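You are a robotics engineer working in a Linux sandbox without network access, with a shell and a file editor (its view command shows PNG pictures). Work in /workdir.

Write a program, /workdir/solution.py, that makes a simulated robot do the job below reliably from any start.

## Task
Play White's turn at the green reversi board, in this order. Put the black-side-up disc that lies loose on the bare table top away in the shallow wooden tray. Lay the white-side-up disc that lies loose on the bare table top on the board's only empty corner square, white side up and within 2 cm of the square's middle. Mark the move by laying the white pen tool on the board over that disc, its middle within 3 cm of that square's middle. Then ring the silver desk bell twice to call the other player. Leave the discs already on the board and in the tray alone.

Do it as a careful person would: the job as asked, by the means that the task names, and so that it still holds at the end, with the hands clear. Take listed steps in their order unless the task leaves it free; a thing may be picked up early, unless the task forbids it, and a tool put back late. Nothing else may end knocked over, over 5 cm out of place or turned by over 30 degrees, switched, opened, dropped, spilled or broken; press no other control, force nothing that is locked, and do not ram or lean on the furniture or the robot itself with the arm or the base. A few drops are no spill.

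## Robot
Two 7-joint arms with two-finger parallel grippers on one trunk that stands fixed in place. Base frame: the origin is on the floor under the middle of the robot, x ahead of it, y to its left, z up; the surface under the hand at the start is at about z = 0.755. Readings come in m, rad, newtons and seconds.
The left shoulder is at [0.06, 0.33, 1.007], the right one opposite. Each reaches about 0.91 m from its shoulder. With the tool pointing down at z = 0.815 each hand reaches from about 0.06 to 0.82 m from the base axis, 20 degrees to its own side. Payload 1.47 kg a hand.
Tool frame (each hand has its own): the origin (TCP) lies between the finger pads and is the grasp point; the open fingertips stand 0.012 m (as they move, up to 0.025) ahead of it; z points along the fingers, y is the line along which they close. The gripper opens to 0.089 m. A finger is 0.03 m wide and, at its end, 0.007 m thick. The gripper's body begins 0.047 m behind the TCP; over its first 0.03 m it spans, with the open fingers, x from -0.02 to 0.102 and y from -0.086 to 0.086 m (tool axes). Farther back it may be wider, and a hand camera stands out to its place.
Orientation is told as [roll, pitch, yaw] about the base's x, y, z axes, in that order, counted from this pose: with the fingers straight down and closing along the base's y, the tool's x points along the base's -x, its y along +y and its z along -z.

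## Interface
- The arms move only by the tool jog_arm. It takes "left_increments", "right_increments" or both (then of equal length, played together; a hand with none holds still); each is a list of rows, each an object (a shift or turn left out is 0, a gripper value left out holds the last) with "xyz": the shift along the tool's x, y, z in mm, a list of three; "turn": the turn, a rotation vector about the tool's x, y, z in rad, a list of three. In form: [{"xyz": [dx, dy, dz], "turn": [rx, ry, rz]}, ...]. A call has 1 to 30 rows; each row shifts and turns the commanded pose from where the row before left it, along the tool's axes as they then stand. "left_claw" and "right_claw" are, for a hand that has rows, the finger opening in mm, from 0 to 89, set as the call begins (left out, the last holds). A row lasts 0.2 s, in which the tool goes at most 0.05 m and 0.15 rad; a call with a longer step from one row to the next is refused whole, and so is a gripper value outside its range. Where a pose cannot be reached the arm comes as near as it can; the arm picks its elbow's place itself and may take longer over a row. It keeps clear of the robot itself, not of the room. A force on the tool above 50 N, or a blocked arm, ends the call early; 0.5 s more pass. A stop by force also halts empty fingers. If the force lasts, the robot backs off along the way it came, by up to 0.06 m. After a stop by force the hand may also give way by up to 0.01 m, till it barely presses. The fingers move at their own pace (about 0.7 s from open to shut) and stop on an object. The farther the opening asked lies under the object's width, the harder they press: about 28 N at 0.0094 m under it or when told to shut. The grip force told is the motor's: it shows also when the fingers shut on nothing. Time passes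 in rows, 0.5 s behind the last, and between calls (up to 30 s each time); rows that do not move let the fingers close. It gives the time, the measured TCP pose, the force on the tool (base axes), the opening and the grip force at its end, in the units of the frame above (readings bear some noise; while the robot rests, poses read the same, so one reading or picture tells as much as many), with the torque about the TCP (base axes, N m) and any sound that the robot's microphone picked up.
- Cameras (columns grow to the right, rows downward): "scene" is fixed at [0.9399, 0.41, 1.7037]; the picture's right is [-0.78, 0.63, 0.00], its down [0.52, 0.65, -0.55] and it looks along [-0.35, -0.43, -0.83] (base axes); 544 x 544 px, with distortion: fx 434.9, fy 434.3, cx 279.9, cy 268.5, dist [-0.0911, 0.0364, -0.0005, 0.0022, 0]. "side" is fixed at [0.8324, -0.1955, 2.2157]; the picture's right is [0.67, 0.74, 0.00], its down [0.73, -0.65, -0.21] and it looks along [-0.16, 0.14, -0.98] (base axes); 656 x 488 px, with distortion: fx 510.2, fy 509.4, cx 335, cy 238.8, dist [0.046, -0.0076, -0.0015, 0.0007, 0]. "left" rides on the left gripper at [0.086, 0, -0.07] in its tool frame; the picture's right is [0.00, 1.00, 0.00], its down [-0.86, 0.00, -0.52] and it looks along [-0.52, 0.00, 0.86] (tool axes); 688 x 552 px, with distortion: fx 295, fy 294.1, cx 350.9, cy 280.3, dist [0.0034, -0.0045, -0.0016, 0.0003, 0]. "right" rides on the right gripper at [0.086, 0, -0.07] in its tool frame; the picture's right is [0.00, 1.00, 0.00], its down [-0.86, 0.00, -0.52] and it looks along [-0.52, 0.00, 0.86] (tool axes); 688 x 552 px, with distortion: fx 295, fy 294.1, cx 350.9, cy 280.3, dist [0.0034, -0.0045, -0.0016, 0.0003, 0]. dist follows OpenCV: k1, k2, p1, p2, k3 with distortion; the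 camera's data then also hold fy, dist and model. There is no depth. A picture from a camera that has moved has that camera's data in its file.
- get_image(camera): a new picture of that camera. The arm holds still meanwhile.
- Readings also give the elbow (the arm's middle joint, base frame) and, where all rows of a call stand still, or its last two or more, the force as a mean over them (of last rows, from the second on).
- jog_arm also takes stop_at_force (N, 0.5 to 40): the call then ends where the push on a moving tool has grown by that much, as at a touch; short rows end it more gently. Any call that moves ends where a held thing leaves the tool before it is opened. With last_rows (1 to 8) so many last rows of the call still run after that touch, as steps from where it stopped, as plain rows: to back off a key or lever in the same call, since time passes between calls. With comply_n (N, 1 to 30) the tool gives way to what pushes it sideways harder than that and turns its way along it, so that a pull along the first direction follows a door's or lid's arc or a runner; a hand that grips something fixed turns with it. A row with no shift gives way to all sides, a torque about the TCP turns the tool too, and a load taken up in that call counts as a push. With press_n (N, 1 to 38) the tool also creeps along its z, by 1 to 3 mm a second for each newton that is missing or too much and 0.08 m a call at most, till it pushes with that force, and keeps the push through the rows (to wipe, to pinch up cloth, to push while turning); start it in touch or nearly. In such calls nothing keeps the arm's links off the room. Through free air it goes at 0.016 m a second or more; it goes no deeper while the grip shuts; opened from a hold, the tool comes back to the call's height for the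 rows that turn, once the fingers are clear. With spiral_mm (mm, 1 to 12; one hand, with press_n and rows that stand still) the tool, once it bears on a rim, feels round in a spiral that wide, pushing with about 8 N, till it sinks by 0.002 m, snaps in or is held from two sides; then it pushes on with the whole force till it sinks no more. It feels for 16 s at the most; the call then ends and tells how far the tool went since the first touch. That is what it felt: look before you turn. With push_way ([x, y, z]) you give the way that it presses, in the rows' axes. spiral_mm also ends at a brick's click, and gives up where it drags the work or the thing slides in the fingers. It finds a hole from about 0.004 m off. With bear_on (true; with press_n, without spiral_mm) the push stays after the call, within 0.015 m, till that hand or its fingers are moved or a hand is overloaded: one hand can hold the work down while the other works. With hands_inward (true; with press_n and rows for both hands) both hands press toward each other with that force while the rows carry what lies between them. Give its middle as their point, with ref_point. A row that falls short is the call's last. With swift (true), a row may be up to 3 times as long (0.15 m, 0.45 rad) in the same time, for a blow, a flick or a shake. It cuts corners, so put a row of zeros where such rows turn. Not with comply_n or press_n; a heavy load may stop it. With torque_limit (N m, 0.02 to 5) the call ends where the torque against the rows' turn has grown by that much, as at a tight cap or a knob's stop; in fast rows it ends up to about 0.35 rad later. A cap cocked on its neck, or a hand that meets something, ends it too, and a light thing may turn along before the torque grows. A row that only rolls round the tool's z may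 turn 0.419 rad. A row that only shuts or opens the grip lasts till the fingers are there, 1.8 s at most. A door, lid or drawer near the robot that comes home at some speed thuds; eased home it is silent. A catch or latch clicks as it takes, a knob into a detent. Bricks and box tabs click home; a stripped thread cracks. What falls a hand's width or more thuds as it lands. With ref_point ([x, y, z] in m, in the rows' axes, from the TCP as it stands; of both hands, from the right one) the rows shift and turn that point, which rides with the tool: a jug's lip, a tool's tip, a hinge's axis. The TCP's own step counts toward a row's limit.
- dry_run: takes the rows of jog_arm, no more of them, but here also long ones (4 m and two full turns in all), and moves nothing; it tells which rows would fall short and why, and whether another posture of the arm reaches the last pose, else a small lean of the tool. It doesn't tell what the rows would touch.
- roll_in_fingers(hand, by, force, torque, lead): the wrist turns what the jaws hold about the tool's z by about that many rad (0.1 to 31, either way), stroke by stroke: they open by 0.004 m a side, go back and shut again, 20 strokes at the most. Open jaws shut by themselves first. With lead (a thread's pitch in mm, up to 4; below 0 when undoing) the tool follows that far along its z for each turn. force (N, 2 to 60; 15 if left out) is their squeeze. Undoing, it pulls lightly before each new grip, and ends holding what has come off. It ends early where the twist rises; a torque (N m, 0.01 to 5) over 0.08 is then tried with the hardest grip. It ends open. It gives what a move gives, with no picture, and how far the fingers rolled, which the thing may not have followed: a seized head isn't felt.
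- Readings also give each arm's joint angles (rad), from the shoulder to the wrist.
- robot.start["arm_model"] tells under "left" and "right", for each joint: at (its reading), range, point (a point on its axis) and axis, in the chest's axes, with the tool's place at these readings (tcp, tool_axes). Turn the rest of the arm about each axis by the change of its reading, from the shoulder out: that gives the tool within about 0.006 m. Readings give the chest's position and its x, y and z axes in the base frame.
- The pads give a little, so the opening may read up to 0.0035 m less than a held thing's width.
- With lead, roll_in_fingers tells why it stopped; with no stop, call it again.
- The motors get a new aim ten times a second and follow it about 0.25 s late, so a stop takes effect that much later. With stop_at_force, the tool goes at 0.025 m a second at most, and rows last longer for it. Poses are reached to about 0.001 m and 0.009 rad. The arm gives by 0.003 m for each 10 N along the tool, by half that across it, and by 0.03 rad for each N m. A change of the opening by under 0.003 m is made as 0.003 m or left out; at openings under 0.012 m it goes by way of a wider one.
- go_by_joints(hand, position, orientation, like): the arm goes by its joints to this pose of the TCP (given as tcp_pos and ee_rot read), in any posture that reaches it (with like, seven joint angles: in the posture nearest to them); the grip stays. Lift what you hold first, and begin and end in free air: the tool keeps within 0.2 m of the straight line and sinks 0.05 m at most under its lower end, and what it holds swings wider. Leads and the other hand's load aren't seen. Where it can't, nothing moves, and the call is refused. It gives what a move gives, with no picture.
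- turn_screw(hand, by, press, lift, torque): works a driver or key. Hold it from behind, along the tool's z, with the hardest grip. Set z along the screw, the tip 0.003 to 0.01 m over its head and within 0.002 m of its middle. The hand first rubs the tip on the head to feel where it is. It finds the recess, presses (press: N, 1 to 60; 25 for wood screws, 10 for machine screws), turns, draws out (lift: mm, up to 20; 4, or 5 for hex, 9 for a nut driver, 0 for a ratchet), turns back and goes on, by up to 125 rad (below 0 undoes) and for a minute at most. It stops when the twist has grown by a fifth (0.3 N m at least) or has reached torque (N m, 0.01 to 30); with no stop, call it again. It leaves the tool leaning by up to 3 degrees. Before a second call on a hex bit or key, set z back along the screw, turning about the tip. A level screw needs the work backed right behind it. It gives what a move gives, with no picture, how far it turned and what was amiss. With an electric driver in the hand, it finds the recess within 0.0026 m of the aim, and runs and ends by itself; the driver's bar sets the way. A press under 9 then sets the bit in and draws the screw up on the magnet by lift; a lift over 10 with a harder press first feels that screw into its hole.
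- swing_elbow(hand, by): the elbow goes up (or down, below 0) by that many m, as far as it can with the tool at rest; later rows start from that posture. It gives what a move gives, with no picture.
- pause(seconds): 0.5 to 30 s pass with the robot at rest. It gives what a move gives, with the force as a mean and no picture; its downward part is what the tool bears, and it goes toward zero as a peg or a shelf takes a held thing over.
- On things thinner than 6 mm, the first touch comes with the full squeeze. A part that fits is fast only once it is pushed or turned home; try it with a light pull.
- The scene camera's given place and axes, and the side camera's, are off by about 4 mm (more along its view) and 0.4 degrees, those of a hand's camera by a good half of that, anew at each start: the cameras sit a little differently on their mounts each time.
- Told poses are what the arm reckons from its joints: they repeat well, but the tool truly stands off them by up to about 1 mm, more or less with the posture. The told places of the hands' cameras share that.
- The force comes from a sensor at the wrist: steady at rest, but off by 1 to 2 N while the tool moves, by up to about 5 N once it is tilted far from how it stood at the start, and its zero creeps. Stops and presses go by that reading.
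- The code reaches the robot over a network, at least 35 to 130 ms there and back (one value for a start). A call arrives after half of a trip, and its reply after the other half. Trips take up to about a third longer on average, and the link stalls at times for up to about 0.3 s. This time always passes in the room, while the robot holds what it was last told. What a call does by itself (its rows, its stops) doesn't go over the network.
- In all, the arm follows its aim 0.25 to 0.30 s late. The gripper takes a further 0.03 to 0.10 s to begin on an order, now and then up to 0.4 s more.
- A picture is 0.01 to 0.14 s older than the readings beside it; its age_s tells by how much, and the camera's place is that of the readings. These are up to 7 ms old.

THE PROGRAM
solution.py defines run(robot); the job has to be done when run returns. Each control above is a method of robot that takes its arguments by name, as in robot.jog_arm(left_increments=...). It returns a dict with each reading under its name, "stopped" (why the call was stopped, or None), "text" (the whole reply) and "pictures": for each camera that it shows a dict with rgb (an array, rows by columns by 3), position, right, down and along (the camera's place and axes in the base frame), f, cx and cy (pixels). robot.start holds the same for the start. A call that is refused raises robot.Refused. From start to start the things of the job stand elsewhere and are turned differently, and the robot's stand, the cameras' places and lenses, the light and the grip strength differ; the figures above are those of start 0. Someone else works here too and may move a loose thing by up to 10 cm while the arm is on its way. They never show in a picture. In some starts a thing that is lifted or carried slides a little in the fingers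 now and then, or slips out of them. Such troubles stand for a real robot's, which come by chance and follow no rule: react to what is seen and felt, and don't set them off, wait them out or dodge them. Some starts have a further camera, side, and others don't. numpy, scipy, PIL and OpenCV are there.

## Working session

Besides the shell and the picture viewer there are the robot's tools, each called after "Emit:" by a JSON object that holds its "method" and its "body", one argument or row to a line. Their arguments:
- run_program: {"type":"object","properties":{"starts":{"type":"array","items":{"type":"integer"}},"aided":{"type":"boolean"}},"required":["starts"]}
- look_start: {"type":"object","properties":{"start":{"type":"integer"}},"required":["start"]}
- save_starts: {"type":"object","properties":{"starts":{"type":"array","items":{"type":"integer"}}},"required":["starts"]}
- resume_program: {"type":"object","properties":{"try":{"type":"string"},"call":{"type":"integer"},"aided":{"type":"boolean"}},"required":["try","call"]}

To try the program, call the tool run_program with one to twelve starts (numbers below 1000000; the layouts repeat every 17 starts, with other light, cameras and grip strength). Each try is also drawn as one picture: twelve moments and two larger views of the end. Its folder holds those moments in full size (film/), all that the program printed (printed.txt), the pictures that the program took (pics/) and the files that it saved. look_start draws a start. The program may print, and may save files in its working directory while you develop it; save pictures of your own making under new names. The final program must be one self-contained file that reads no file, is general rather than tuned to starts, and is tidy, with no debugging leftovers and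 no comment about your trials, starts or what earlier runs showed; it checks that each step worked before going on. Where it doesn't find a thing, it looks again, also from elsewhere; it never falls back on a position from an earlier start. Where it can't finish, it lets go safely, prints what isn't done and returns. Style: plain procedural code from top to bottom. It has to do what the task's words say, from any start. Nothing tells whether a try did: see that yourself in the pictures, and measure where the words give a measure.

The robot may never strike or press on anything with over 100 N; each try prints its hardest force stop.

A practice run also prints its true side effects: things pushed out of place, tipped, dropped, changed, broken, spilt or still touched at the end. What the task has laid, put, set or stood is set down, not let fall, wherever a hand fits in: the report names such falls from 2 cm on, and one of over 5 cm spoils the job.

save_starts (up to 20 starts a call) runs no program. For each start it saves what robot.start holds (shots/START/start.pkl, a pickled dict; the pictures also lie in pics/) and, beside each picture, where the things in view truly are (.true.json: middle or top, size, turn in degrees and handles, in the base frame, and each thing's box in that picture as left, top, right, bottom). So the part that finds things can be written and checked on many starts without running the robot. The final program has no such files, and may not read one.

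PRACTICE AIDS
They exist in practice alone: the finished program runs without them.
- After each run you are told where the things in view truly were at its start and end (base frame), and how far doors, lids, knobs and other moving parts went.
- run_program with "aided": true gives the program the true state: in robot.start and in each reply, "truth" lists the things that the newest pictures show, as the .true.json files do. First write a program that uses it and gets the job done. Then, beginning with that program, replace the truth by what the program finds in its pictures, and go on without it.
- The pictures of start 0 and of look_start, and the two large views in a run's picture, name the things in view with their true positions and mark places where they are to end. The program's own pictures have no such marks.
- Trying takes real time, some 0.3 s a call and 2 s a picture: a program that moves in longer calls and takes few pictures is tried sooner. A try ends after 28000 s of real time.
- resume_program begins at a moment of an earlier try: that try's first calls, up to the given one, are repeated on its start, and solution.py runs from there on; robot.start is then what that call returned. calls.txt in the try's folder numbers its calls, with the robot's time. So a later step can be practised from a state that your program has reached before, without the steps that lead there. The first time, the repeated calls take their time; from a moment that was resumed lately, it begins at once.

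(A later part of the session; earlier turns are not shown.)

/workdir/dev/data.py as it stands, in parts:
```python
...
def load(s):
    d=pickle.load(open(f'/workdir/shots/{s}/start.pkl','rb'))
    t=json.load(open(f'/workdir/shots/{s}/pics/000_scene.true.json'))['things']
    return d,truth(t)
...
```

Emit:
{"method": "run_program", "body": {
  "starts": [136,137,138,139,140,141],
  "aided": true
}}

```text
start 136: the program ran to its end; ended at 237 s after 207 calls; force stops 0; side effects: pen tool was let fall 4 cm into its place; picture: runs/022_start136/film.png
truly, at the start (base frame, m): reversi disc middle [0.369, 0.165, 0.728], turned 121.0 degrees; disc tray top [0.545, 0.2, 0.729], turned -90.0 degrees; reversi disc middle [0.416, 0.051, 0.728], turned 38.0 degrees; board square a eight top [0.603, -0.053, 0.778], turned -90.0 degrees; pen tool middle [0.353, -0.011, 0.73], turned -90.0 degrees; reversi board middle [0.75, -0.2, 0.769], turned -90.0 degrees; bell plunger middle [0.74, 0.17, 0.783], slid to -0.0 (shut 0.0, open 0.005); reversi disc middle [0.529, 0.2, 0.733], turned -40.0 degrees; disc tray middle [0.545, 0.2, 0.733], turned -90.0 degrees; reversi disc middle [0.563, 0.25, 0.733], turned -90.0 degrees; reversi disc middle [0.602, -0.139, 0.781], turned 78.0 degrees; reversi disc middle [0.562, 0.15, 0.733], turned 10.0 degrees; reversi disc middle [0.601, -0.178, 0.781], turned -171.0 degrees; reversi disc middle [0.645, -0.093, 0.781], turned 179.0 degrees; reversi disc middle [0.643, -0.136, 0.781], turned -70.0 degrees; reversi disc middle [0.604, -0.22, 0.781], turned -60.0 degrees
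truly, at the end (base frame, m): reversi disc middle [0.567, 0.201, 0.733], turned 121.0 degrees; disc tray top [0.545, 0.2, 0.729], turned -90.0 degrees; reversi disc middle [0.61, -0.052, 0.781], turned 37.0 degrees; board square a eight top [0.603, -0.053, 0.778], turned -90.0 degrees; pen tool middle [0.471, -0.029, 0.73], turned -89.0 degrees; reversi board middle [0.75, -0.2, 0.769], turned -90.0 degrees; bell plunger middle [0.74, 0.17, 0.783], slid to -0.0 (shut 0.0, open 0.005); hand gel cap middle [0.508, -0.58, 0.805], turned -70.0 degrees; hand gel bottle middle [0.508, -0.58, 0.764], turned -70.0 degrees; tablet middle [0.608, -0.606, 0.801], turned -118.0 degrees; tablet volume plus key middle [0.623, -0.669, 0.839], slid to -0.0 (shut 0.0, open 0.001); tablet volume minus key middle [0.632, -0.652, 0.839], slid to -0.0 (shut 0.0, open 0.001); tablet stand middle [0.609, -0.607, 0.775], turned -118.0 degrees; reversi disc middle [0.605, -0.349, 0.781], turned 88.0 degrees; black clock key middle [0.352, -0.846, 0.779], slid to -0.0 (shut 0.0, open 0.004); reversi disc middle [0.604, -0.304, 0.781], turned 51.0 degrees
truly, parts that move: bell plunger slides from 0 (shut) to 5 (open) mm: -0 at the start, -0 to -0 on the way, -0 at the end; zero key slides from 0 (shut) to 2 (open) mm: -0 at the start, -0 to -0 on the way, -0 at the end; count key slides from 0 (shut) to 3 (open) mm: -0 at the start, -0 to -0 on the way, -0 at the end; tablet volume plus key slides from 0 (shut) to 1 (open) mm: -0 at the start, -0 to -0 on the way, -0 at the end; tablet volume minus key slides from 0 (shut) to 1 (open) mm: -0 at the start, -0 to -0 on the way, -0 at the end; black clock key slides from 0 (shut) to 4 (open) mm: -0 at the start, -0 to -0 on the way, -0 at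 the end
Stopped: the pen tool did not get to its place. Not done: lay the pen tool over the white disc; ring the bell twice.

start 137: the program ran to its end; ended at 183 s after 129 calls; force stops 0; side effects: none; picture: runs/022_start137/film.png
truly, at the start (base frame, m): reversi disc middle [0.371, 0.164, 0.728], turned 162.0 degrees; disc tray top [0.545, 0.2, 0.729], turned -90.0 degrees; reversi disc middle [0.395, 0.056, 0.728], turned 80.0 degrees; board square a eight top [0.603, -0.053, 0.778], turned -90.0 degrees; pen tool middle [0.333, -0.013, 0.73], turned -90.0 degrees; reversi board middle [0.75, -0.2, 0.769], turned -90.0 degrees; bell plunger middle [0.74, 0.17, 0.783], slid to -0.0 (shut 0.0, open 0.005); reversi disc middle [0.563, 0.25, 0.733], turned -90.0 degrees; reversi disc middle [0.529, 0.2, 0.733], turned -40.0 degrees; disc tray middle [0.545, 0.2, 0.733], turned -90.0 degrees; reversi disc middle [0.602, -0.139, 0.781], turned 78.0 degrees; reversi disc middle [0.601, -0.178, 0.781], turned -171.0 degrees; reversi disc middle [0.604, -0.22, 0.781], turned -60.0 degrees; reversi disc middle [0.562, 0.15, 0.733], turned 10.0 degrees; reversi disc middle [0.643, -0.136, 0.781], turned -70.0 degrees; reversi disc middle [0.601, -0.263, 0.781], turned -23.0 degrees
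truly, at the end (base frame, m): reversi disc middle [0.566, 0.199, 0.733], turned 162.0 degrees; disc tray top [0.545, 0.2, 0.729], turned -90.0 degrees; reversi disc middle [0.608, -0.051, 0.781], turned 80.0 degrees; board square a eight top [0.603, -0.053, 0.778], turned -90.0 degrees; pen tool middle [0.607, -0.046, 0.79], turned -90.0 degrees; reversi board middle [0.75, -0.2, 0.769], turned -90.0 degrees; bell plunger middle [0.741, 0.17, 0.783], slid to -0.0 (shut 0.0, open 0.005); hand gel cap middle [0.508, -0.58, 0.805], turned -70.0 degrees; hand gel bottle middle [0.508, -0.58, 0.764], turned -70.0 degrees; tablet middle [0.608, -0.606, 0.801], turned -118.0 degrees; tablet volume plus key middle [0.623, -0.669, 0.839], slid to -0.0 (shut 0.0, open 0.001); tablet volume minus key middle [0.632, -0.652, 0.839], slid to -0.0 (shut 0.0, open 0.001); tablet power key middle [0.611, -0.692, 0.839], slid to -0.0 (shut 0.0, open 0.001); tablet stand middle [0.609, -0.607, 0.775], turned -118.0 degrees; reversi disc middle [0.605, -0.349, 0.781], turned 88.0 degrees; black clock key middle [0.352, -0.846, 0.779], slid to -0.0 (shut 0.0, open 0.004)
truly, parts that move: bell plunger slides from 0 (shut) to 5 (open) mm: -0 at the start, -0 to 4.9 on the way, -0 at the end; black clock key slides from 0 (shut) to 4 (open) mm: -0 at the start, -0 to -0 on the way, -0 at the end; zero key slides from 0 (shut) to 2 (open) mm: -0 at the start, -0 to -0 on the way, -0 at the end; count key slides from 0 (shut) to 3 (open) mm: -0 at the start, -0 to -0 on the way, -0 at the end; tablet volume plus key slides from 0 (shut) to 1 (open) mm: -0 at the start, -0 to -0 on the way, -0 at the end; tablet volume minus key slides from 0 (shut) to 1 (open) mm: -0 at the start, -0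 to -0 on the way, -0 at the end; tablet power key slides from 0 (shut) to 1 (open) mm: -0 at the start, -0 to -0 on the way, -0 at the end
White's turn is played.

start 138: the program ran to its end; ended at 188 s after 150 calls; force stops 0; side effects: none; picture: runs/022_start138/film.png
truly, at the start (base frame, m): reversi disc middle [0.349, 0.104, 0.728], turned -145.0 degrees; disc tray top [0.545, 0.2, 0.729], turned -90.0 degrees; reversi disc middle [0.39, 0.05, 0.728], turned -90.0 degrees; board square a eight top [0.603, -0.053, 0.778], turned -90.0 degrees; pen tool middle [0.315, -0.026, 0.73], turned -90.0 degrees; reversi board middle [0.75, -0.2, 0.769], turned -90.0 degrees; bell plunger middle [0.74, 0.17, 0.783], slid to -0.0 (shut 0.0, open 0.005); reversi disc middle [0.644, -0.18, 0.781], turned 41.0 degrees; reversi disc middle [0.645, -0.219, 0.781], turned 115.0 degrees; reversi disc middle [0.601, -0.178, 0.781], turned -171.0 degrees; reversi disc middle [0.643, -0.137, 0.781], turned -70.0 degrees; reversi disc middle [0.604, -0.221, 0.781], turned -60.0 degrees; reversi disc middle [0.691, -0.178, 0.781], turned -144.0 degrees; reversi disc middle [0.602, -0.139, 0.781], turned 78.0 degrees; reversi disc middle [0.687, -0.222, 0.781], turned -33.0 degrees; reversi disc middle [0.687, -0.136, 0.781], turned 142.0 degrees
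truly, at the end (base frame, m): reversi disc middle [0.567, 0.2, 0.733], turned -145.0 degrees; disc tray top [0.545, 0.2, 0.729], turned -90.0 degrees; reversi disc middle [0.609, -0.052, 0.781], turned -87.0 degrees; board square a eight top [0.603, -0.053, 0.778], turned -90.0 degrees; pen tool middle [0.606, -0.045, 0.79], turned -90.0 degrees; reversi board middle [0.75, -0.2, 0.769], turned -90.0 degrees; bell plunger middle [0.741, 0.17, 0.783], slid to -0.0 (shut 0.0, open 0.005); hand gel cap middle [0.508, -0.58, 0.805], turned -70.0 degrees; hand gel bottle middle [0.508, -0.58, 0.764], turned -70.0 degrees; tablet middle [0.608, -0.607, 0.801], turned -118.0 degrees; tablet power key middle [0.611, -0.692, 0.839], slid to -0.0 (shut 0.0, open 0.001); tablet stand middle [0.608, -0.607, 0.775], turned -118.0 degrees; reversi disc middle [0.605, -0.349, 0.781], turned 88.0 degrees; black clock key middle [0.352, -0.846, 0.779], slid to -0.0 (shut 0.0, open 0.004); reversi disc middle [0.603, -0.304, 0.781], turned 51.0 degrees; reversi disc middle [0.646, -0.35, 0.781], turned -77.0 degrees
truly, parts that move: bell plunger slides from 0 (shut) to 5 (open) mm: -0 at the start, -0 to 4.9 on the way, -0 at the end; black clock key slides from 0 (shut) to 4 (open) mm: -0 at the start, -0 to -0 on the way, -0 at the end; zero key slides from 0 (shut) to 2 (open) mm: -0 at the start, -0 to -0 on the way, -0 at the end; count key slides from 0 (shut) to 3 (open) mm: -0 at the start, -0 to -0 on the way, -0 at the end; tablet power key slides from 0 (shut) to 1 (open) mm: -0 at the start, -0 to -0 on the way, -0 at the end
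White's turn is played.

start 139: the program ran to its end; ended at 313 s after 207 calls; force stops 0; side effects: pen tool tipped; pen tool was let fall 4 cm into its place; picture: runs/022_start139/film.png
truly, at the start (base frame, m): reversi disc middle [0.312, 0.094, 0.728], turned 158.0 degrees; disc tray top [0.545, 0.15, 0.729], turned -90.0 degrees; reversi disc middle [0.39, 0.0, 0.728], turned -90.0 degrees; board square a eight top [0.603, -0.103, 0.778], turned -90.0 degrees; pen tool middle [0.294, -0.071, 0.73], turned -90.0 degrees; reversi board middle [0.75, -0.25, 0.769], turned -90.0 degrees; bell plunger middle [0.74, 0.12, 0.783], slid to -0.0 (shut 0.0, open 0.005); reversi disc middle [0.602, -0.189, 0.781], turned 78.0 degrees; reversi disc middle [0.601, -0.228, 0.781], turned -171.0 degrees; reversi disc middle [0.645, -0.143, 0.781], turned 179.0 degrees; reversi disc middle [0.604, -0.271, 0.781], turned -60.0 degrees; reversi disc middle [0.643, -0.187, 0.781], turned -70.0 degrees; reversi disc middle [0.644, -0.23, 0.781], turned 41.0 degrees; reversi disc middle [0.601, -0.313, 0.781], turned -23.0 degrees; reversi disc middle [0.645, -0.269, 0.781], turned 115.0 degrees; reversi disc middle [0.687, -0.186, 0.781], turned 142.0 degrees
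truly, at the end (base frame, m): reversi disc middle [0.566, 0.15, 0.733], turned 158.0 degrees; disc tray top [0.545, 0.15, 0.729], turned -90.0 degrees; reversi disc middle [0.609, -0.104, 0.781], turned -90.0 degrees; board square a eight top [0.603, -0.103, 0.778], turned -90.0 degrees; pen tool middle [0.495, -0.089, 0.766], turned -93.0 degrees; reversi board middle [0.75, -0.25, 0.769], turned -90.0 degrees; bell plunger middle [0.74, 0.12, 0.783], slid to -0.0 (shut 0.0, open 0.005); hand gel cap middle [0.508, -0.63, 0.805], turned -70.0 degrees; hand gel bottle middle [0.508, -0.63, 0.764], turned -70.0 degrees; tablet middle [0.608, -0.657, 0.801], turned -118.0 degrees; reversi disc middle [0.605, -0.399, 0.781], turned 88.0 degrees; reversi disc middle [0.603, -0.354, 0.781], turned 51.0 degrees; tablet stand middle [0.608, -0.657, 0.775], turned -118.0 degrees; reversi disc middle [0.646, -0.4, 0.781], turned -77.0 degrees; reversi disc middle [0.601, -0.313, 0.781], turned -23.0 degrees; reversi disc middle [0.645, -0.357, 0.781], turned 14.0 degrees
truly, parts that move: bell plunger slides from 0 (shut) to 5 (open) mm: -0 at the start, -0 to -0 on the way, -0 at the end; zero key slides from 0 (shut) to 2 (open) mm: -0 at the start, -0 to -0 on the way, -0 at the end; count key slides from 0 (shut) to 3 (open) mm: -0 at the start, -0 to -0 on the way, -0 at the end
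Stopped: the pen tool was not found. Not done: lay the pen tool over the white disc; ring the bell twice.

start 140: the program ran to its end; ended at 243 s after 207 calls; force stops 0; side effects: pen tool was let fall 4 cm into its place; picture: runs/022_start140/film.png
truly, at the start (base frame, m): reversi disc middle [0.371, 0.109, 0.728], turned -50.0 degrees; disc tray top [0.595, 0.15, 0.729], turned -90.0 degrees; reversi disc middle [0.464, 0.026, 0.728], turned 43.0 degrees; board square a eight top [0.653, -0.103, 0.778], turned -90.0 degrees; pen tool middle [0.344, -0.071, 0.73], turned -90.0 degrees; reversi board middle [0.8, -0.25, 0.769], turned -90.0 degrees; bell plunger middle [0.79, 0.12, 0.783], slid to -0.0 (shut 0.0, open 0.005); reversi disc middle [0.652, -0.189, 0.781], turned 78.0 degrees; reversi disc middle [0.651, -0.228, 0.781], turned -171.0 degrees; reversi disc middle [0.695, -0.143, 0.781], turned 179.0 degrees; reversi disc middle [0.693, -0.187, 0.781], turned -70.0 degrees; reversi disc middle [0.654, -0.271, 0.781], turned -60.0 degrees; reversi disc middle [0.579, 0.15, 0.733], turned -40.0 degrees; reversi disc middle [0.694, -0.23, 0.781], turned 41.0 degrees; disc tray middle [0.595, 0.15, 0.733], turned -90.0 degrees; reversi disc middle [0.651, -0.313, 0.781], turned -23.0 degrees
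truly, at the end (base frame, m): reversi disc middle [0.617, 0.151, 0.733], turned -51.0 degrees; disc tray top [0.595, 0.15, 0.729], turned -90.0 degrees; reversi disc middle [0.66, -0.104, 0.781], turned 43.0 degrees; board square a eight top [0.653, -0.103, 0.778], turned -90.0 degrees; pen tool middle [0.598, -0.091, 0.762], turned -95.0 degrees; reversi board middle [0.8, -0.25, 0.769], turned -90.0 degrees; hand gel cap middle [0.558, -0.63, 0.805], turned -70.0 degrees; hand gel bottle middle [0.558, -0.63, 0.764], turned -70.0 degrees; tablet middle [0.658, -0.657, 0.801], turned -118.0 degrees; reversi disc middle [0.655, -0.399, 0.781], turned 88.0 degrees; reversi disc middle [0.653, -0.354, 0.781], turned 51.0 degrees; tablet stand middle [0.658, -0.657, 0.775], turned -118.0 degrees; reversi disc middle [0.651, -0.313, 0.781], turned -23.0 degrees; reversi disc middle [0.696, -0.4, 0.781], turned -77.0 degrees; black clock key middle [0.402, -0.896, 0.779], slid to -0.0 (shut 0.0, open 0.004); reversi disc middle [0.695, -0.357, 0.781], turned 14.0 degrees
truly, parts that move: bell plunger slides from 0 (shut) to 5 (open) mm: -0 at the start, -0 to -0 on the way, -0 at the end; black clock key slides from 0 (shut) to 4 (open) mm: -0 at the start, -0 to -0 on the way, -0 at the end; zero key slides from 0 (shut) to 2 (open) mm: -0 at the start, -0 to -0 on the way, -0 at the end; count key slides from 0 (shut) to 3 (open) mm: -0 at the start, -0 to -0 on the way, -0 at the end
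Stopped: the pen tool did not get to its place. Not done: lay the pen tool over the white disc; ring the bell twice.

start 141: the program ran to its end; ended at 206 s after 146 calls; force stops 0; side effects: none; picture: runs/022_start141/film.png
truly, at the start (base frame, m): reversi disc middle [0.448, 0.172, 0.728], turned -108.0 degrees; disc tray top [0.595, 0.2, 0.729], turned -90.0 degrees; reversi disc middle [0.443, 0.027, 0.728], turned -19.0 degrees; board square a eight top [0.653, -0.053, 0.778], turned -90.0 degrees; pen tool middle [0.372, -0.011, 0.73], turned -90.0 degrees; reversi board middle [0.8, -0.2, 0.769], turned -90.0 degrees; bell plunger middle [0.79, 0.17, 0.783], slid to -0.0 (shut 0.0, open 0.005); reversi disc middle [0.652, -0.139, 0.781], turned 78.0 degrees; reversi disc middle [0.651, -0.178, 0.781], turned -171.0 degrees; reversi disc middle [0.654, -0.221, 0.781], turned -60.0 degrees; reversi disc middle [0.651, -0.263, 0.781], turned -23.0 degrees; reversi disc middle [0.693, -0.137, 0.781], turned -70.0 degrees; reversi disc middle [0.694, -0.18, 0.781], turned 41.0 degrees; reversi disc middle [0.695, -0.093, 0.781], turned 179.0 degrees; reversi disc middle [0.695, -0.219, 0.781], turned 115.0 degrees; reversi disc middle [0.653, -0.304, 0.781], turned 51.0 degrees
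truly, at the end (base frame, m): reversi disc middle [0.616, 0.201, 0.733], turned -108.0 degrees; disc tray top [0.595, 0.2, 0.729], turned -90.0 degrees; reversi disc middle [0.66, -0.053, 0.781], turned -20.0 degrees; board square a eight top [0.653, -0.053, 0.778], turned -90.0 degrees; pen tool middle [0.658, -0.042, 0.79], turned -90.0 degrees; reversi board middle [0.8, -0.2, 0.769], turned -90.0 degrees; bell plunger middle [0.791, 0.17, 0.783], slid to -0.0 (shut 0.0, open 0.005); hand gel cap middle [0.558, -0.58, 0.805], turned -70.0 degrees; hand gel bottle middle [0.558, -0.58, 0.764], turned -70.0 degrees; tablet middle [0.658, -0.607, 0.801], turned -118.0 degrees; black clock key middle [0.402, -0.846, 0.779], slid to -0.0 (shut 0.0, open 0.004); tablet stand middle [0.658, -0.607, 0.775], turned -118.0 degrees; reversi disc middle [0.655, -0.349, 0.781], turned 88.0 degrees; clock pause key middle [0.411, -0.887, 0.778], slid to -0.0 (shut 0.0, open 0.002); clock power switch middle [0.385, -0.895, 0.781], slid to 0.0 (shut 0.0, open 0.018); reversi disc middle [0.653, -0.304, 0.781], turned 51.0 degrees
truly, parts that move: bell plunger slides from 0 (shut) to 5 (open) mm: -0 at the start, -0 to 4.8 on the way, -0 at the end; black clock key slides from 0 (shut) to 4 (open) mm: -0 at the start, -0 to -0 on the way, -0 at the end; clock pause key slides from 0 (shut) to 2 (open) mm: -0 at the start, -0 to -0 on the way, -0 at the end; clock power switch slides from 0 (shut) to 18 (open) mm: 0 at the start, 0 to 0 on the way, 0 at the end; zero key slides from 0 (shut) to 2 (open) mm: -0 at the start, -0 to -0 on the way, -0 at the end; count key slides from 0 (shut) to 3 (open) mm: -0 at the start, -0 to -0 on the way, -0 at the end
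White's turn is played.
```

```bash
cd /workdir; python dev/sm.py 022; grep -H DROP runs/022*/log.txt
```

```text
022_start136 237.5 black[22, 1] white[7, 1] pen[-132, 24] q7 2.358 clicks 0 sup [0.7, 1, 1, 0.94, 1]
      135.7 carry pen; 139.2 is_over_disc pen; 144.9 pick_up pen; 149.6 is_over_disc pen; 156.3 pick_up pen; 160.2 is_over_disc pen; 166.8 pick_up pen; 170.2 is_over_disc pen; 176.5 pick_up pen; 180.4 is_over_disc pen; 187.3 pick_up pen; 190.8 is_over_disc pen; 197.2 pick_up pen; 201.0 is_over_disc pen; 207.6 pick_up pen; 211.5 is_over_disc pen; 219.6 pick_up pen; 222.9 is_over_disc pen; 229.4 pick_up pen; 233.3 is_over_disc pen
022_start137 183.3 black[21, -1] white[5, 1] pen[4, 7] q7 2.567 clicks 2 sup [0.67, 1, 1, 0.94, 0.81]
      133.2 carry pen
022_start138 188.4 black[22, 0] white[6, 1] pen[3, 8] q7 2.677 clicks 2 sup [0.69, 1, 1, 0.9, 0.81]
      96.5 still_there white; 96.5 pick_up white; 141.1 carry pen
022_start139 312.8 black[21, 0] white[6, -1] pen[-108, 14] q7 2.831 clicks 0 sup [0.7, 1, 1, 0.94, 1]
      60.2  left the tool; the commanded pose is now the; 60.2 carry black; 151.6 carry pen; 153.6 tilt pen 90; 153.6 observe pen; 155.1 observe pen; 157.2 observe pen; 159.8 observe pen; 168.5 observe pen; 171.8 observe pen; 173.2 observe pen; 197.6 observe pen; 200.1 observe pen; 203.3 observe pen; 222.2 observe pen; 223.4 observe pen; 224.5 observe pen; 249.2 observe pen; 252.2 observe pen; 255.2 observe pen; 282.4 observe pen; 284.8 observe pen; 286.8 observe pen; 303.1 observe pen; 305.4 observe pen; 309.5 observe pen
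022_start140 243.0 black[22, 1] white[7, -1] pen[-55, 12] q7 2.08 clicks 0 sup [1, 1, 0.94, 0.88, 1]
      145.5 carry pen; 149.1 is_over_disc pen; 153.9 pick_up pen; 157.8 is_over_disc pen; 164.5 pick_up pen; 167.7 is_over_disc pen; 174.4 pick_up pen; 178.2 is_over_disc pen; 184.9 pick_up pen; 188.1 is_over_disc pen; 194.6 pick_up pen; 198.5 is_over_disc pen; 205.2 pick_up pen; 209.1 is_over_disc pen; 215.7 pick_up pen; 218.9 is_over_disc pen; 225.6 pick_up pen; 228.8 is_over_disc pen; 235.5 pick_up pen; 238.8 is_over_disc pen
022_start141 205.5 black[21, 1] white[6, 0] pen[5, 11] q7 2.239 clicks 2 sup [1, 1, 1, 0.98, 0.73]
      8.1 measure_board board; 143.1 carry pen; 145.6 tilt pen 13; 151.7 still_there pen; 151.7 pick_up pen
runs/022_start136/log.txt: 132.1 DROP pen off -0.0174 height 0.047
runs/022_start137/log.txt: 129.5 DROP pen off 0.0189 height 0.074
runs/022_start138/log.txt: 137.4 DROP pen off 0.0391 height 0.076
runs/022_start139/log.txt: 147.7 DROP pen off 0.0197 height 0.075
runs/022_start140/log.txt: 141.6 DROP pen off 0.0622 height 0.076
runs/022_start141/log.txt: 139.3 DROP pen off 0.0239 height 0.076
```

```bash
cd /workdir; for s in 136 140; do sed -n '/DROP/,$p' runs/022_start$s/log.txt | cut -c1-190 | grep -v "measure_board\|off_corner" | sed -n 6,48p; echo; done; sed -n '/DROP/,$p' runs/022_start139/log.txt | cut -c1-190 | sed -n 6,14p
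```

```text
 135.7 carry . right pen [0.6042, -0.0347, 0.7818] 4.7160 -> False
 136.9    jog right 3 [0.4697, -0.0164, 0.944] [0.002, 0.0, -1.562] w 0.0 g 22.8 q7 -0.871  
 138.3    jog right 1 [0.4697, -0.0422, 0.9443] [-0.002, 0.003, -1.569] w 0.0889 g 0.0 q7 -0.925  
 138.3    pic 40 right
 138.3       TRUTH pen [0.471, -0.029, 0.73] yaw -89.0 tilt 0
 138.3 observe . . <pen [0.4695, -0.0159, 0.8267] yaw=0.000 s=0.00> -> <pen [0.4684, -0.0079, 0.7247] yaw=4.732 s=1.00>
 139.2    jog right 1 [0.4686, -0.0336, 0.9443] [0.0, 0.003, -1.569] w 0.0889 g 0.0 q7 -0.904  
 139.2    pic 41 right
 139.2 observe . . <pen [0.4684, -0.0079, 0.7247] yaw=4.732 s=1.00> -> <pen [0.4686, -0.0079, 0.7247] yaw=4.733 s=1.00>
 139.2 find . pen right [0.4695, -0.0159, 0.8267] -> <pen [0.4686, -0.0079, 0.7247] yaw=4.733 s=1.00>
 139.2 plan_grasp . right <pen [0.4686, -0.0079, 0.7247] yaw=4.733 s=1.00> [] -> [4.7327,0.0000,-0.0064]
 139.2 is_over_disc . <pen [0.4686, -0.0079, 0.7247] yaw=4.733 s=1.00> -> False
 139.2 plan_grasp . right <pen [0.4686, -0.0079, 0.7247] yaw=4.733 s=1.00> [] -> [4.7327,0.0000,-0.0054]
 140.4    jog right 1 [0.4696, -0.0343, 0.9443] [-0.002, 0.004, -1.552] w 0.0889 g 0.1 q7 -0.925  
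 140.4    pic 42 right
 140.4 observe . . <pen [0.4686, -0.0079, 0.7247] yaw=4.733 s=1.00> -> <pen [0.4682, -0.0079, 0.7247] yaw=4.732 s=1.00>
 142.8    jog right 4 [0.4692, -0.0178, 0.7962] [-0.004, 0.0, -1.552] w 0.0288 g 0.1 q7 -0.799  
 142.8    pic 43 right
 142.8 still_there . right <pen [0.4682, -0.0079, 0.7247] yaw=4.732 s=1.00> -> True
 144.9    jog right 20 [0.4691, -0.0173, 0.7813] [-0.004, 0.0, -1.552] w 0.0284 g 0.0 q7 -0.787  stopped in row 7 (right hand): the force on the tool changed by as much as was asked; the 
 144.9 feel_down . right [0.4684, -0.0169, 0.7247] 0.7247 -> 0.7563
 144.9 pick_up . right <pen [0.4682, -0.0079, 0.7247] yaw=4.732 s=1.00> 4.7327 0.0000 True -> False
 147.3    jog right 5 [0.4686, -0.0168, 0.9434] [-0.002, 0.002, -1.55] w 0.0288 g 0.0 q7 -0.881  
 148.7    jog right 1 [0.4681, -0.034, 0.9443] [0.007, -0.001, -1.55] w 0.0884 g 0.1 q7 -0.915  
 148.7    pic 44 right
 148.7 observe . . <pen [0.4686, -0.0079, 0.7247] yaw=0.000 s=0.00> -> <pen [0.4683, -0.0079, 0.7247] yaw=4.732 s=1.00>
 149.6    jog right 1 [0.4681, -0.034, 0.9441] [0.007, -0.001, -1.55] w 0.0884 g 0.0 q7 -0.915  
 149.6    pic 45 right
 149.6 observe . . <pen [0.4683, -0.0079, 0.7247] yaw=4.732 s=1.00> -> <pen [0.4684, -0.0079, 0.7247] yaw=4.732 s=1.00>
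 149.6 find . pen right [0.4686, -0.0079, 0.7247] -> <pen [0.4684, -0.0079, 0.7247] yaw=4.732 s=1.00>
 149.6 plan_grasp . right <pen [0.4684, -0.0079, 0.7247] yaw=4.732 s=1.00> [] -> [4.7317,0.0000,-0.0054]
 149.6 is_over_disc . <pen [0.4684, -0.0079, 0.7247] yaw=4.732 s=1.00> -> False
 149.6 plan_grasp . right <pen [0.4684, -0.0079, 0.7247] yaw=4.732 s=1.00> [] -> [4.7317,0.0000,-0.0054]
 150.8    jog right 1 [0.4683, -0.0341, 0.9441] [0.0, 0.002, -1.55] w 0.0884 g 0.1 q7 -0.922  
 150.8    pic 46 right
 150.8 observe . . <pen [0.4684, -0.0079, 0.7247] yaw=4.732 s=1.00> -> <pen [0.468, -0.0089, 0.7247] yaw=4.731 s=1.00>
 152.3    jog right 4 [0.4684, -0.0181, 0.7963] [0.001, -0.005, -1.552] w 0.0284 g 0.0 q7 -0.785  
 154.3    jog right 20 [0.4683, -0.0176, 0.7812] [0.005, -0.004, -1.552] w 0.0284 g 0.1 q7 -0.773  stopped in row 7 (right hand): the force on the tool changed by as much as was asked; the 
 154.3 feel_down . right [0.4682, -0.0179, 0.7247] 0.7247 -> 0.7562
 155.1    jog right 1 [0.4681, -0.018, 0.7821] [-0.004, 0.002, -1.552] w 0.0284 g 0.0 q7 -0.785  
 156.3    jog right 1 [0.4681, -0.018, 0.7821] [-0.004, 0.002, -1.552] w 0.0 g 20.8 q7 -0.785  
 156.3 pick_up . right <pen [0.468, -0.0089, 0.7247] yaw=4.731 s=1.00> 4.7317 0.0000 False -> False
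 157.9    jog right 5 [0.4687, -0.0188, 0.9447] [-0.004, 0.002, -1.552] w 0.0 g 20.5 q7 -0.887  

 145.5 carry . right pen [0.654, -0.0858, 0.7732] 4.7118 -> False
 146.7    jog right 3 [0.5973, -0.0812, 0.9448] [-0.002, 0.0, -1.578] w 0.0 g 23.0 q7 -1.037  
 148.1    jog right 1 [0.5984, -0.1067, 0.9447] [-0.002, 0.0, -1.575] w 0.0889 g 0.1 q7 -1.087  
 148.1    pic 40 right
 148.1       TRUTH pen [0.598, -0.091, 0.762] yaw -95.0 tilt 0
 148.1 observe . . <pen [0.5981, -0.0812, 0.8555] yaw=0.000 s=0.00> -> <pen [0.5968, -0.0701, 0.7557] yaw=4.623 s=1.00>
 149.1    jog right 1 [0.5971, -0.0965, 0.9447] [-0.002, 0.0, -1.575] w 0.0889 g 0.1 q7 -1.066  
 149.1    pic 41 right
 149.1 observe . . <pen [0.5968, -0.0701, 0.7557] yaw=4.623 s=1.00> -> <pen [0.5966, -0.0701, 0.7557] yaw=4.625 s=1.00>
 149.1 find . pen right [0.5981, -0.0812, 0.8555] -> <pen [0.5966, -0.0701, 0.7557] yaw=4.625 s=1.00>
 149.1 plan_grasp . right <pen [0.5966, -0.0701, 0.7557] yaw=4.625 s=1.00> [] -> [4.6250,0.0000,-0.0153]
 149.1 is_over_disc . <pen [0.5966, -0.0701, 0.7557] yaw=4.625 s=1.00> -> False
 149.1 plan_grasp . right <pen [0.5966, -0.0701, 0.7557] yaw=4.625 s=1.00> [] -> [4.6250,0.0000,-0.0153]
 150.3    jog right 1 [0.5945, -0.096, 0.945] [-0.002, 0.0, -1.656] w 0.0889 g 0.0 q7 -0.988  
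 150.3    pic 42 right
 150.3 observe . . <pen [0.5966, -0.0701, 0.7557] yaw=4.625 s=1.00> -> <pen [0.5965, -0.0701, 0.7557] yaw=4.624 s=1.00>
 151.8    jog right 4 [0.5967, -0.0789, 0.8249] [0.002, 0.0, -1.657] w 0.0288 g 0.0 q7 -0.92  
 151.8    pic 43 right
 151.8 still_there . right <pen [0.5965, -0.0701, 0.7557] yaw=4.624 s=1.00> -> True
 153.9    jog right 19 [0.5956, -0.0792, 0.8093] [0.002, -0.002, -1.654] w 0.0288 g 0.0 q7 -0.915  stopped in row 7 (right hand): the force on the tool changed by as much as was asked; the 
 153.9 feel_down . right [0.5957, -0.0791, 0.7557] 0.7557 -> 0.7843
 153.9 pick_up . right <pen [0.5965, -0.0701, 0.7557] yaw=4.624 s=1.00> 4.6250 0.0000 True -> False
 155.5    jog right 4 [0.596, -0.0796, 0.9447] [0.003, 0.0, -1.656] w 0.0288 g 0.0 q7 -0.955  
 156.8    jog right 1 [0.5947, -0.0963, 0.9449] [-0.005, 0.002, -1.656] w 0.0886 g 0.0 q7 -0.988  
 156.8    pic 44 right
 156.8 observe . . <pen [0.5966, -0.0701, 0.7557] yaw=0.000 s=0.00> -> <pen [0.5965, -0.0701, 0.7557] yaw=4.624 s=1.00>
 157.8    jog right 1 [0.5947, -0.0963, 0.9449] [-0.005, 0.002, -1.656] w 0.0886 g 0.0 q7 -0.988  
 157.8    pic 45 right
 157.8 observe . . <pen [0.5965, -0.0701, 0.7557] yaw=4.624 s=1.00> -> <pen [0.5965, -0.0701, 0.7557] yaw=4.623 s=1.00>
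 157.8 find . pen right [0.5966, -0.0701, 0.7557] -> <pen [0.5965, -0.0701, 0.7557] yaw=4.623 s=1.00>
 157.8 plan_grasp . right <pen [0.5965, -0.0701, 0.7557] yaw=4.623 s=1.00> [] -> [4.6232,0.0000,-0.0153]
 157.8 is_over_disc . <pen [0.5965, -0.0701, 0.7557] yaw=4.623 s=1.00> -> False
 157.8 plan_grasp . right <pen [0.5965, -0.0701, 0.7557] yaw=4.623 s=1.00> [] -> [4.6232,0.0000,-0.0153]
 159.0    jog right 1 [0.5939, -0.096, 0.9445] [0.003, -0.002, -1.656] w 0.0886 g 0.0 q7 -0.983  
 159.0    pic 46 right
 159.0 observe . . <pen [0.5965, -0.0701, 0.7557] yaw=4.623 s=1.00> -> <pen [0.5967, -0.0701, 0.7557] yaw=4.624 s=1.00>
 160.6    jog right 4 [0.5967, -0.0788, 0.8245] [0.002, -0.002, -1.663] w 0.0284 g 0.0 q7 -0.911  
 162.7    jog right 19 [0.5964, -0.0786, 0.8096] [0.002, -0.002, -1.663] w 0.0284 g 0.1 q7 -0.906  stopped in row 8 (right hand): the force on the tool changed by as much as was asked; the 
 162.7 feel_down . right [0.5959, -0.079, 0.7557] 0.7557 -> 0.7846
 163.5    jog right 1 [0.5958, -0.0796, 0.8106] [0.002, 0.0, -1.663] w 0.0284 g 0.2 q7 -0.908  
 164.5    jog right 1 [0.5957, -0.0796, 0.8105] [0.002, 0.0, -1.663] w 0.0 g 19.9 q7 -0.908  
 164.5 pick_up . right <pen [0.5967, -0.0701, 0.7557] yaw=4.624 s=1.00> 4.6232 0.0000 False -> False
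 165.9    jog right 4 [0.5956, -0.0805, 0.9442] [-0.003, 0.004, -1.663] w 0.0 g 20.2 q7 -0.955  

 151.6 carry . right pen [0.6026, -0.0853, 0.7748] 4.7145 -> False
 152.8    jog right 3 [0.504, -0.0772, 0.9445] [0.001, 0.0, -1.571] w 0.0 g 22.8 q7 -1.716  
 153.6    jog right 1 [0.5043, -0.1032, 0.9444] [0.002, 0.002, -1.571] w 0.0832 g 0.0 q7 -1.768  
 153.6    pic 46 right
 153.6       TRUTH pen [0.495, -0.089, 0.766] yaw -93.0 tilt 90
 153.6 observe . . <pen [0.5046, -0.0773, 0.8549] yaw=0.000 s=0.00> -> None
 155.1    jog right 3 [0.6048, -0.1024, 0.944] [-0.002, 0.0, -1.567] w 0.0888 g 0.0 q7 -1.731  
 155.1    pic 47 right
 155.1 observe . . <pen [0.6046, -0.0773, 0.8549] yaw=0.000 s=0.00> -> None
```

```bash
cd /workdir; python - <<'E'
import pickle,glob,cv2,numpy as np,re
ims=[]
for s,ks in ((136,(0,3)),(140,(0,3)),(139,(0,1))):
    L=open(f'runs/022_start{s}/log.txt').read().split('DROP')[1]
    ns=[int(x) for x in re.findall(r' pic (\d+)',L)]
    for k in ks:
        d=pickle.load(open(glob.glob(f'runs/022_start{s}/p{ns[k]}_x*')[0],'rb')); ims.append(d['pic']['rgb'][:400,60:630])
im=np.vstack([np.hstack(ims[i:i+2]) for i in (0,2,4)]); cv2.imwrite('v.png',im[...,::-1])
E
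```

```text
(no output)
```

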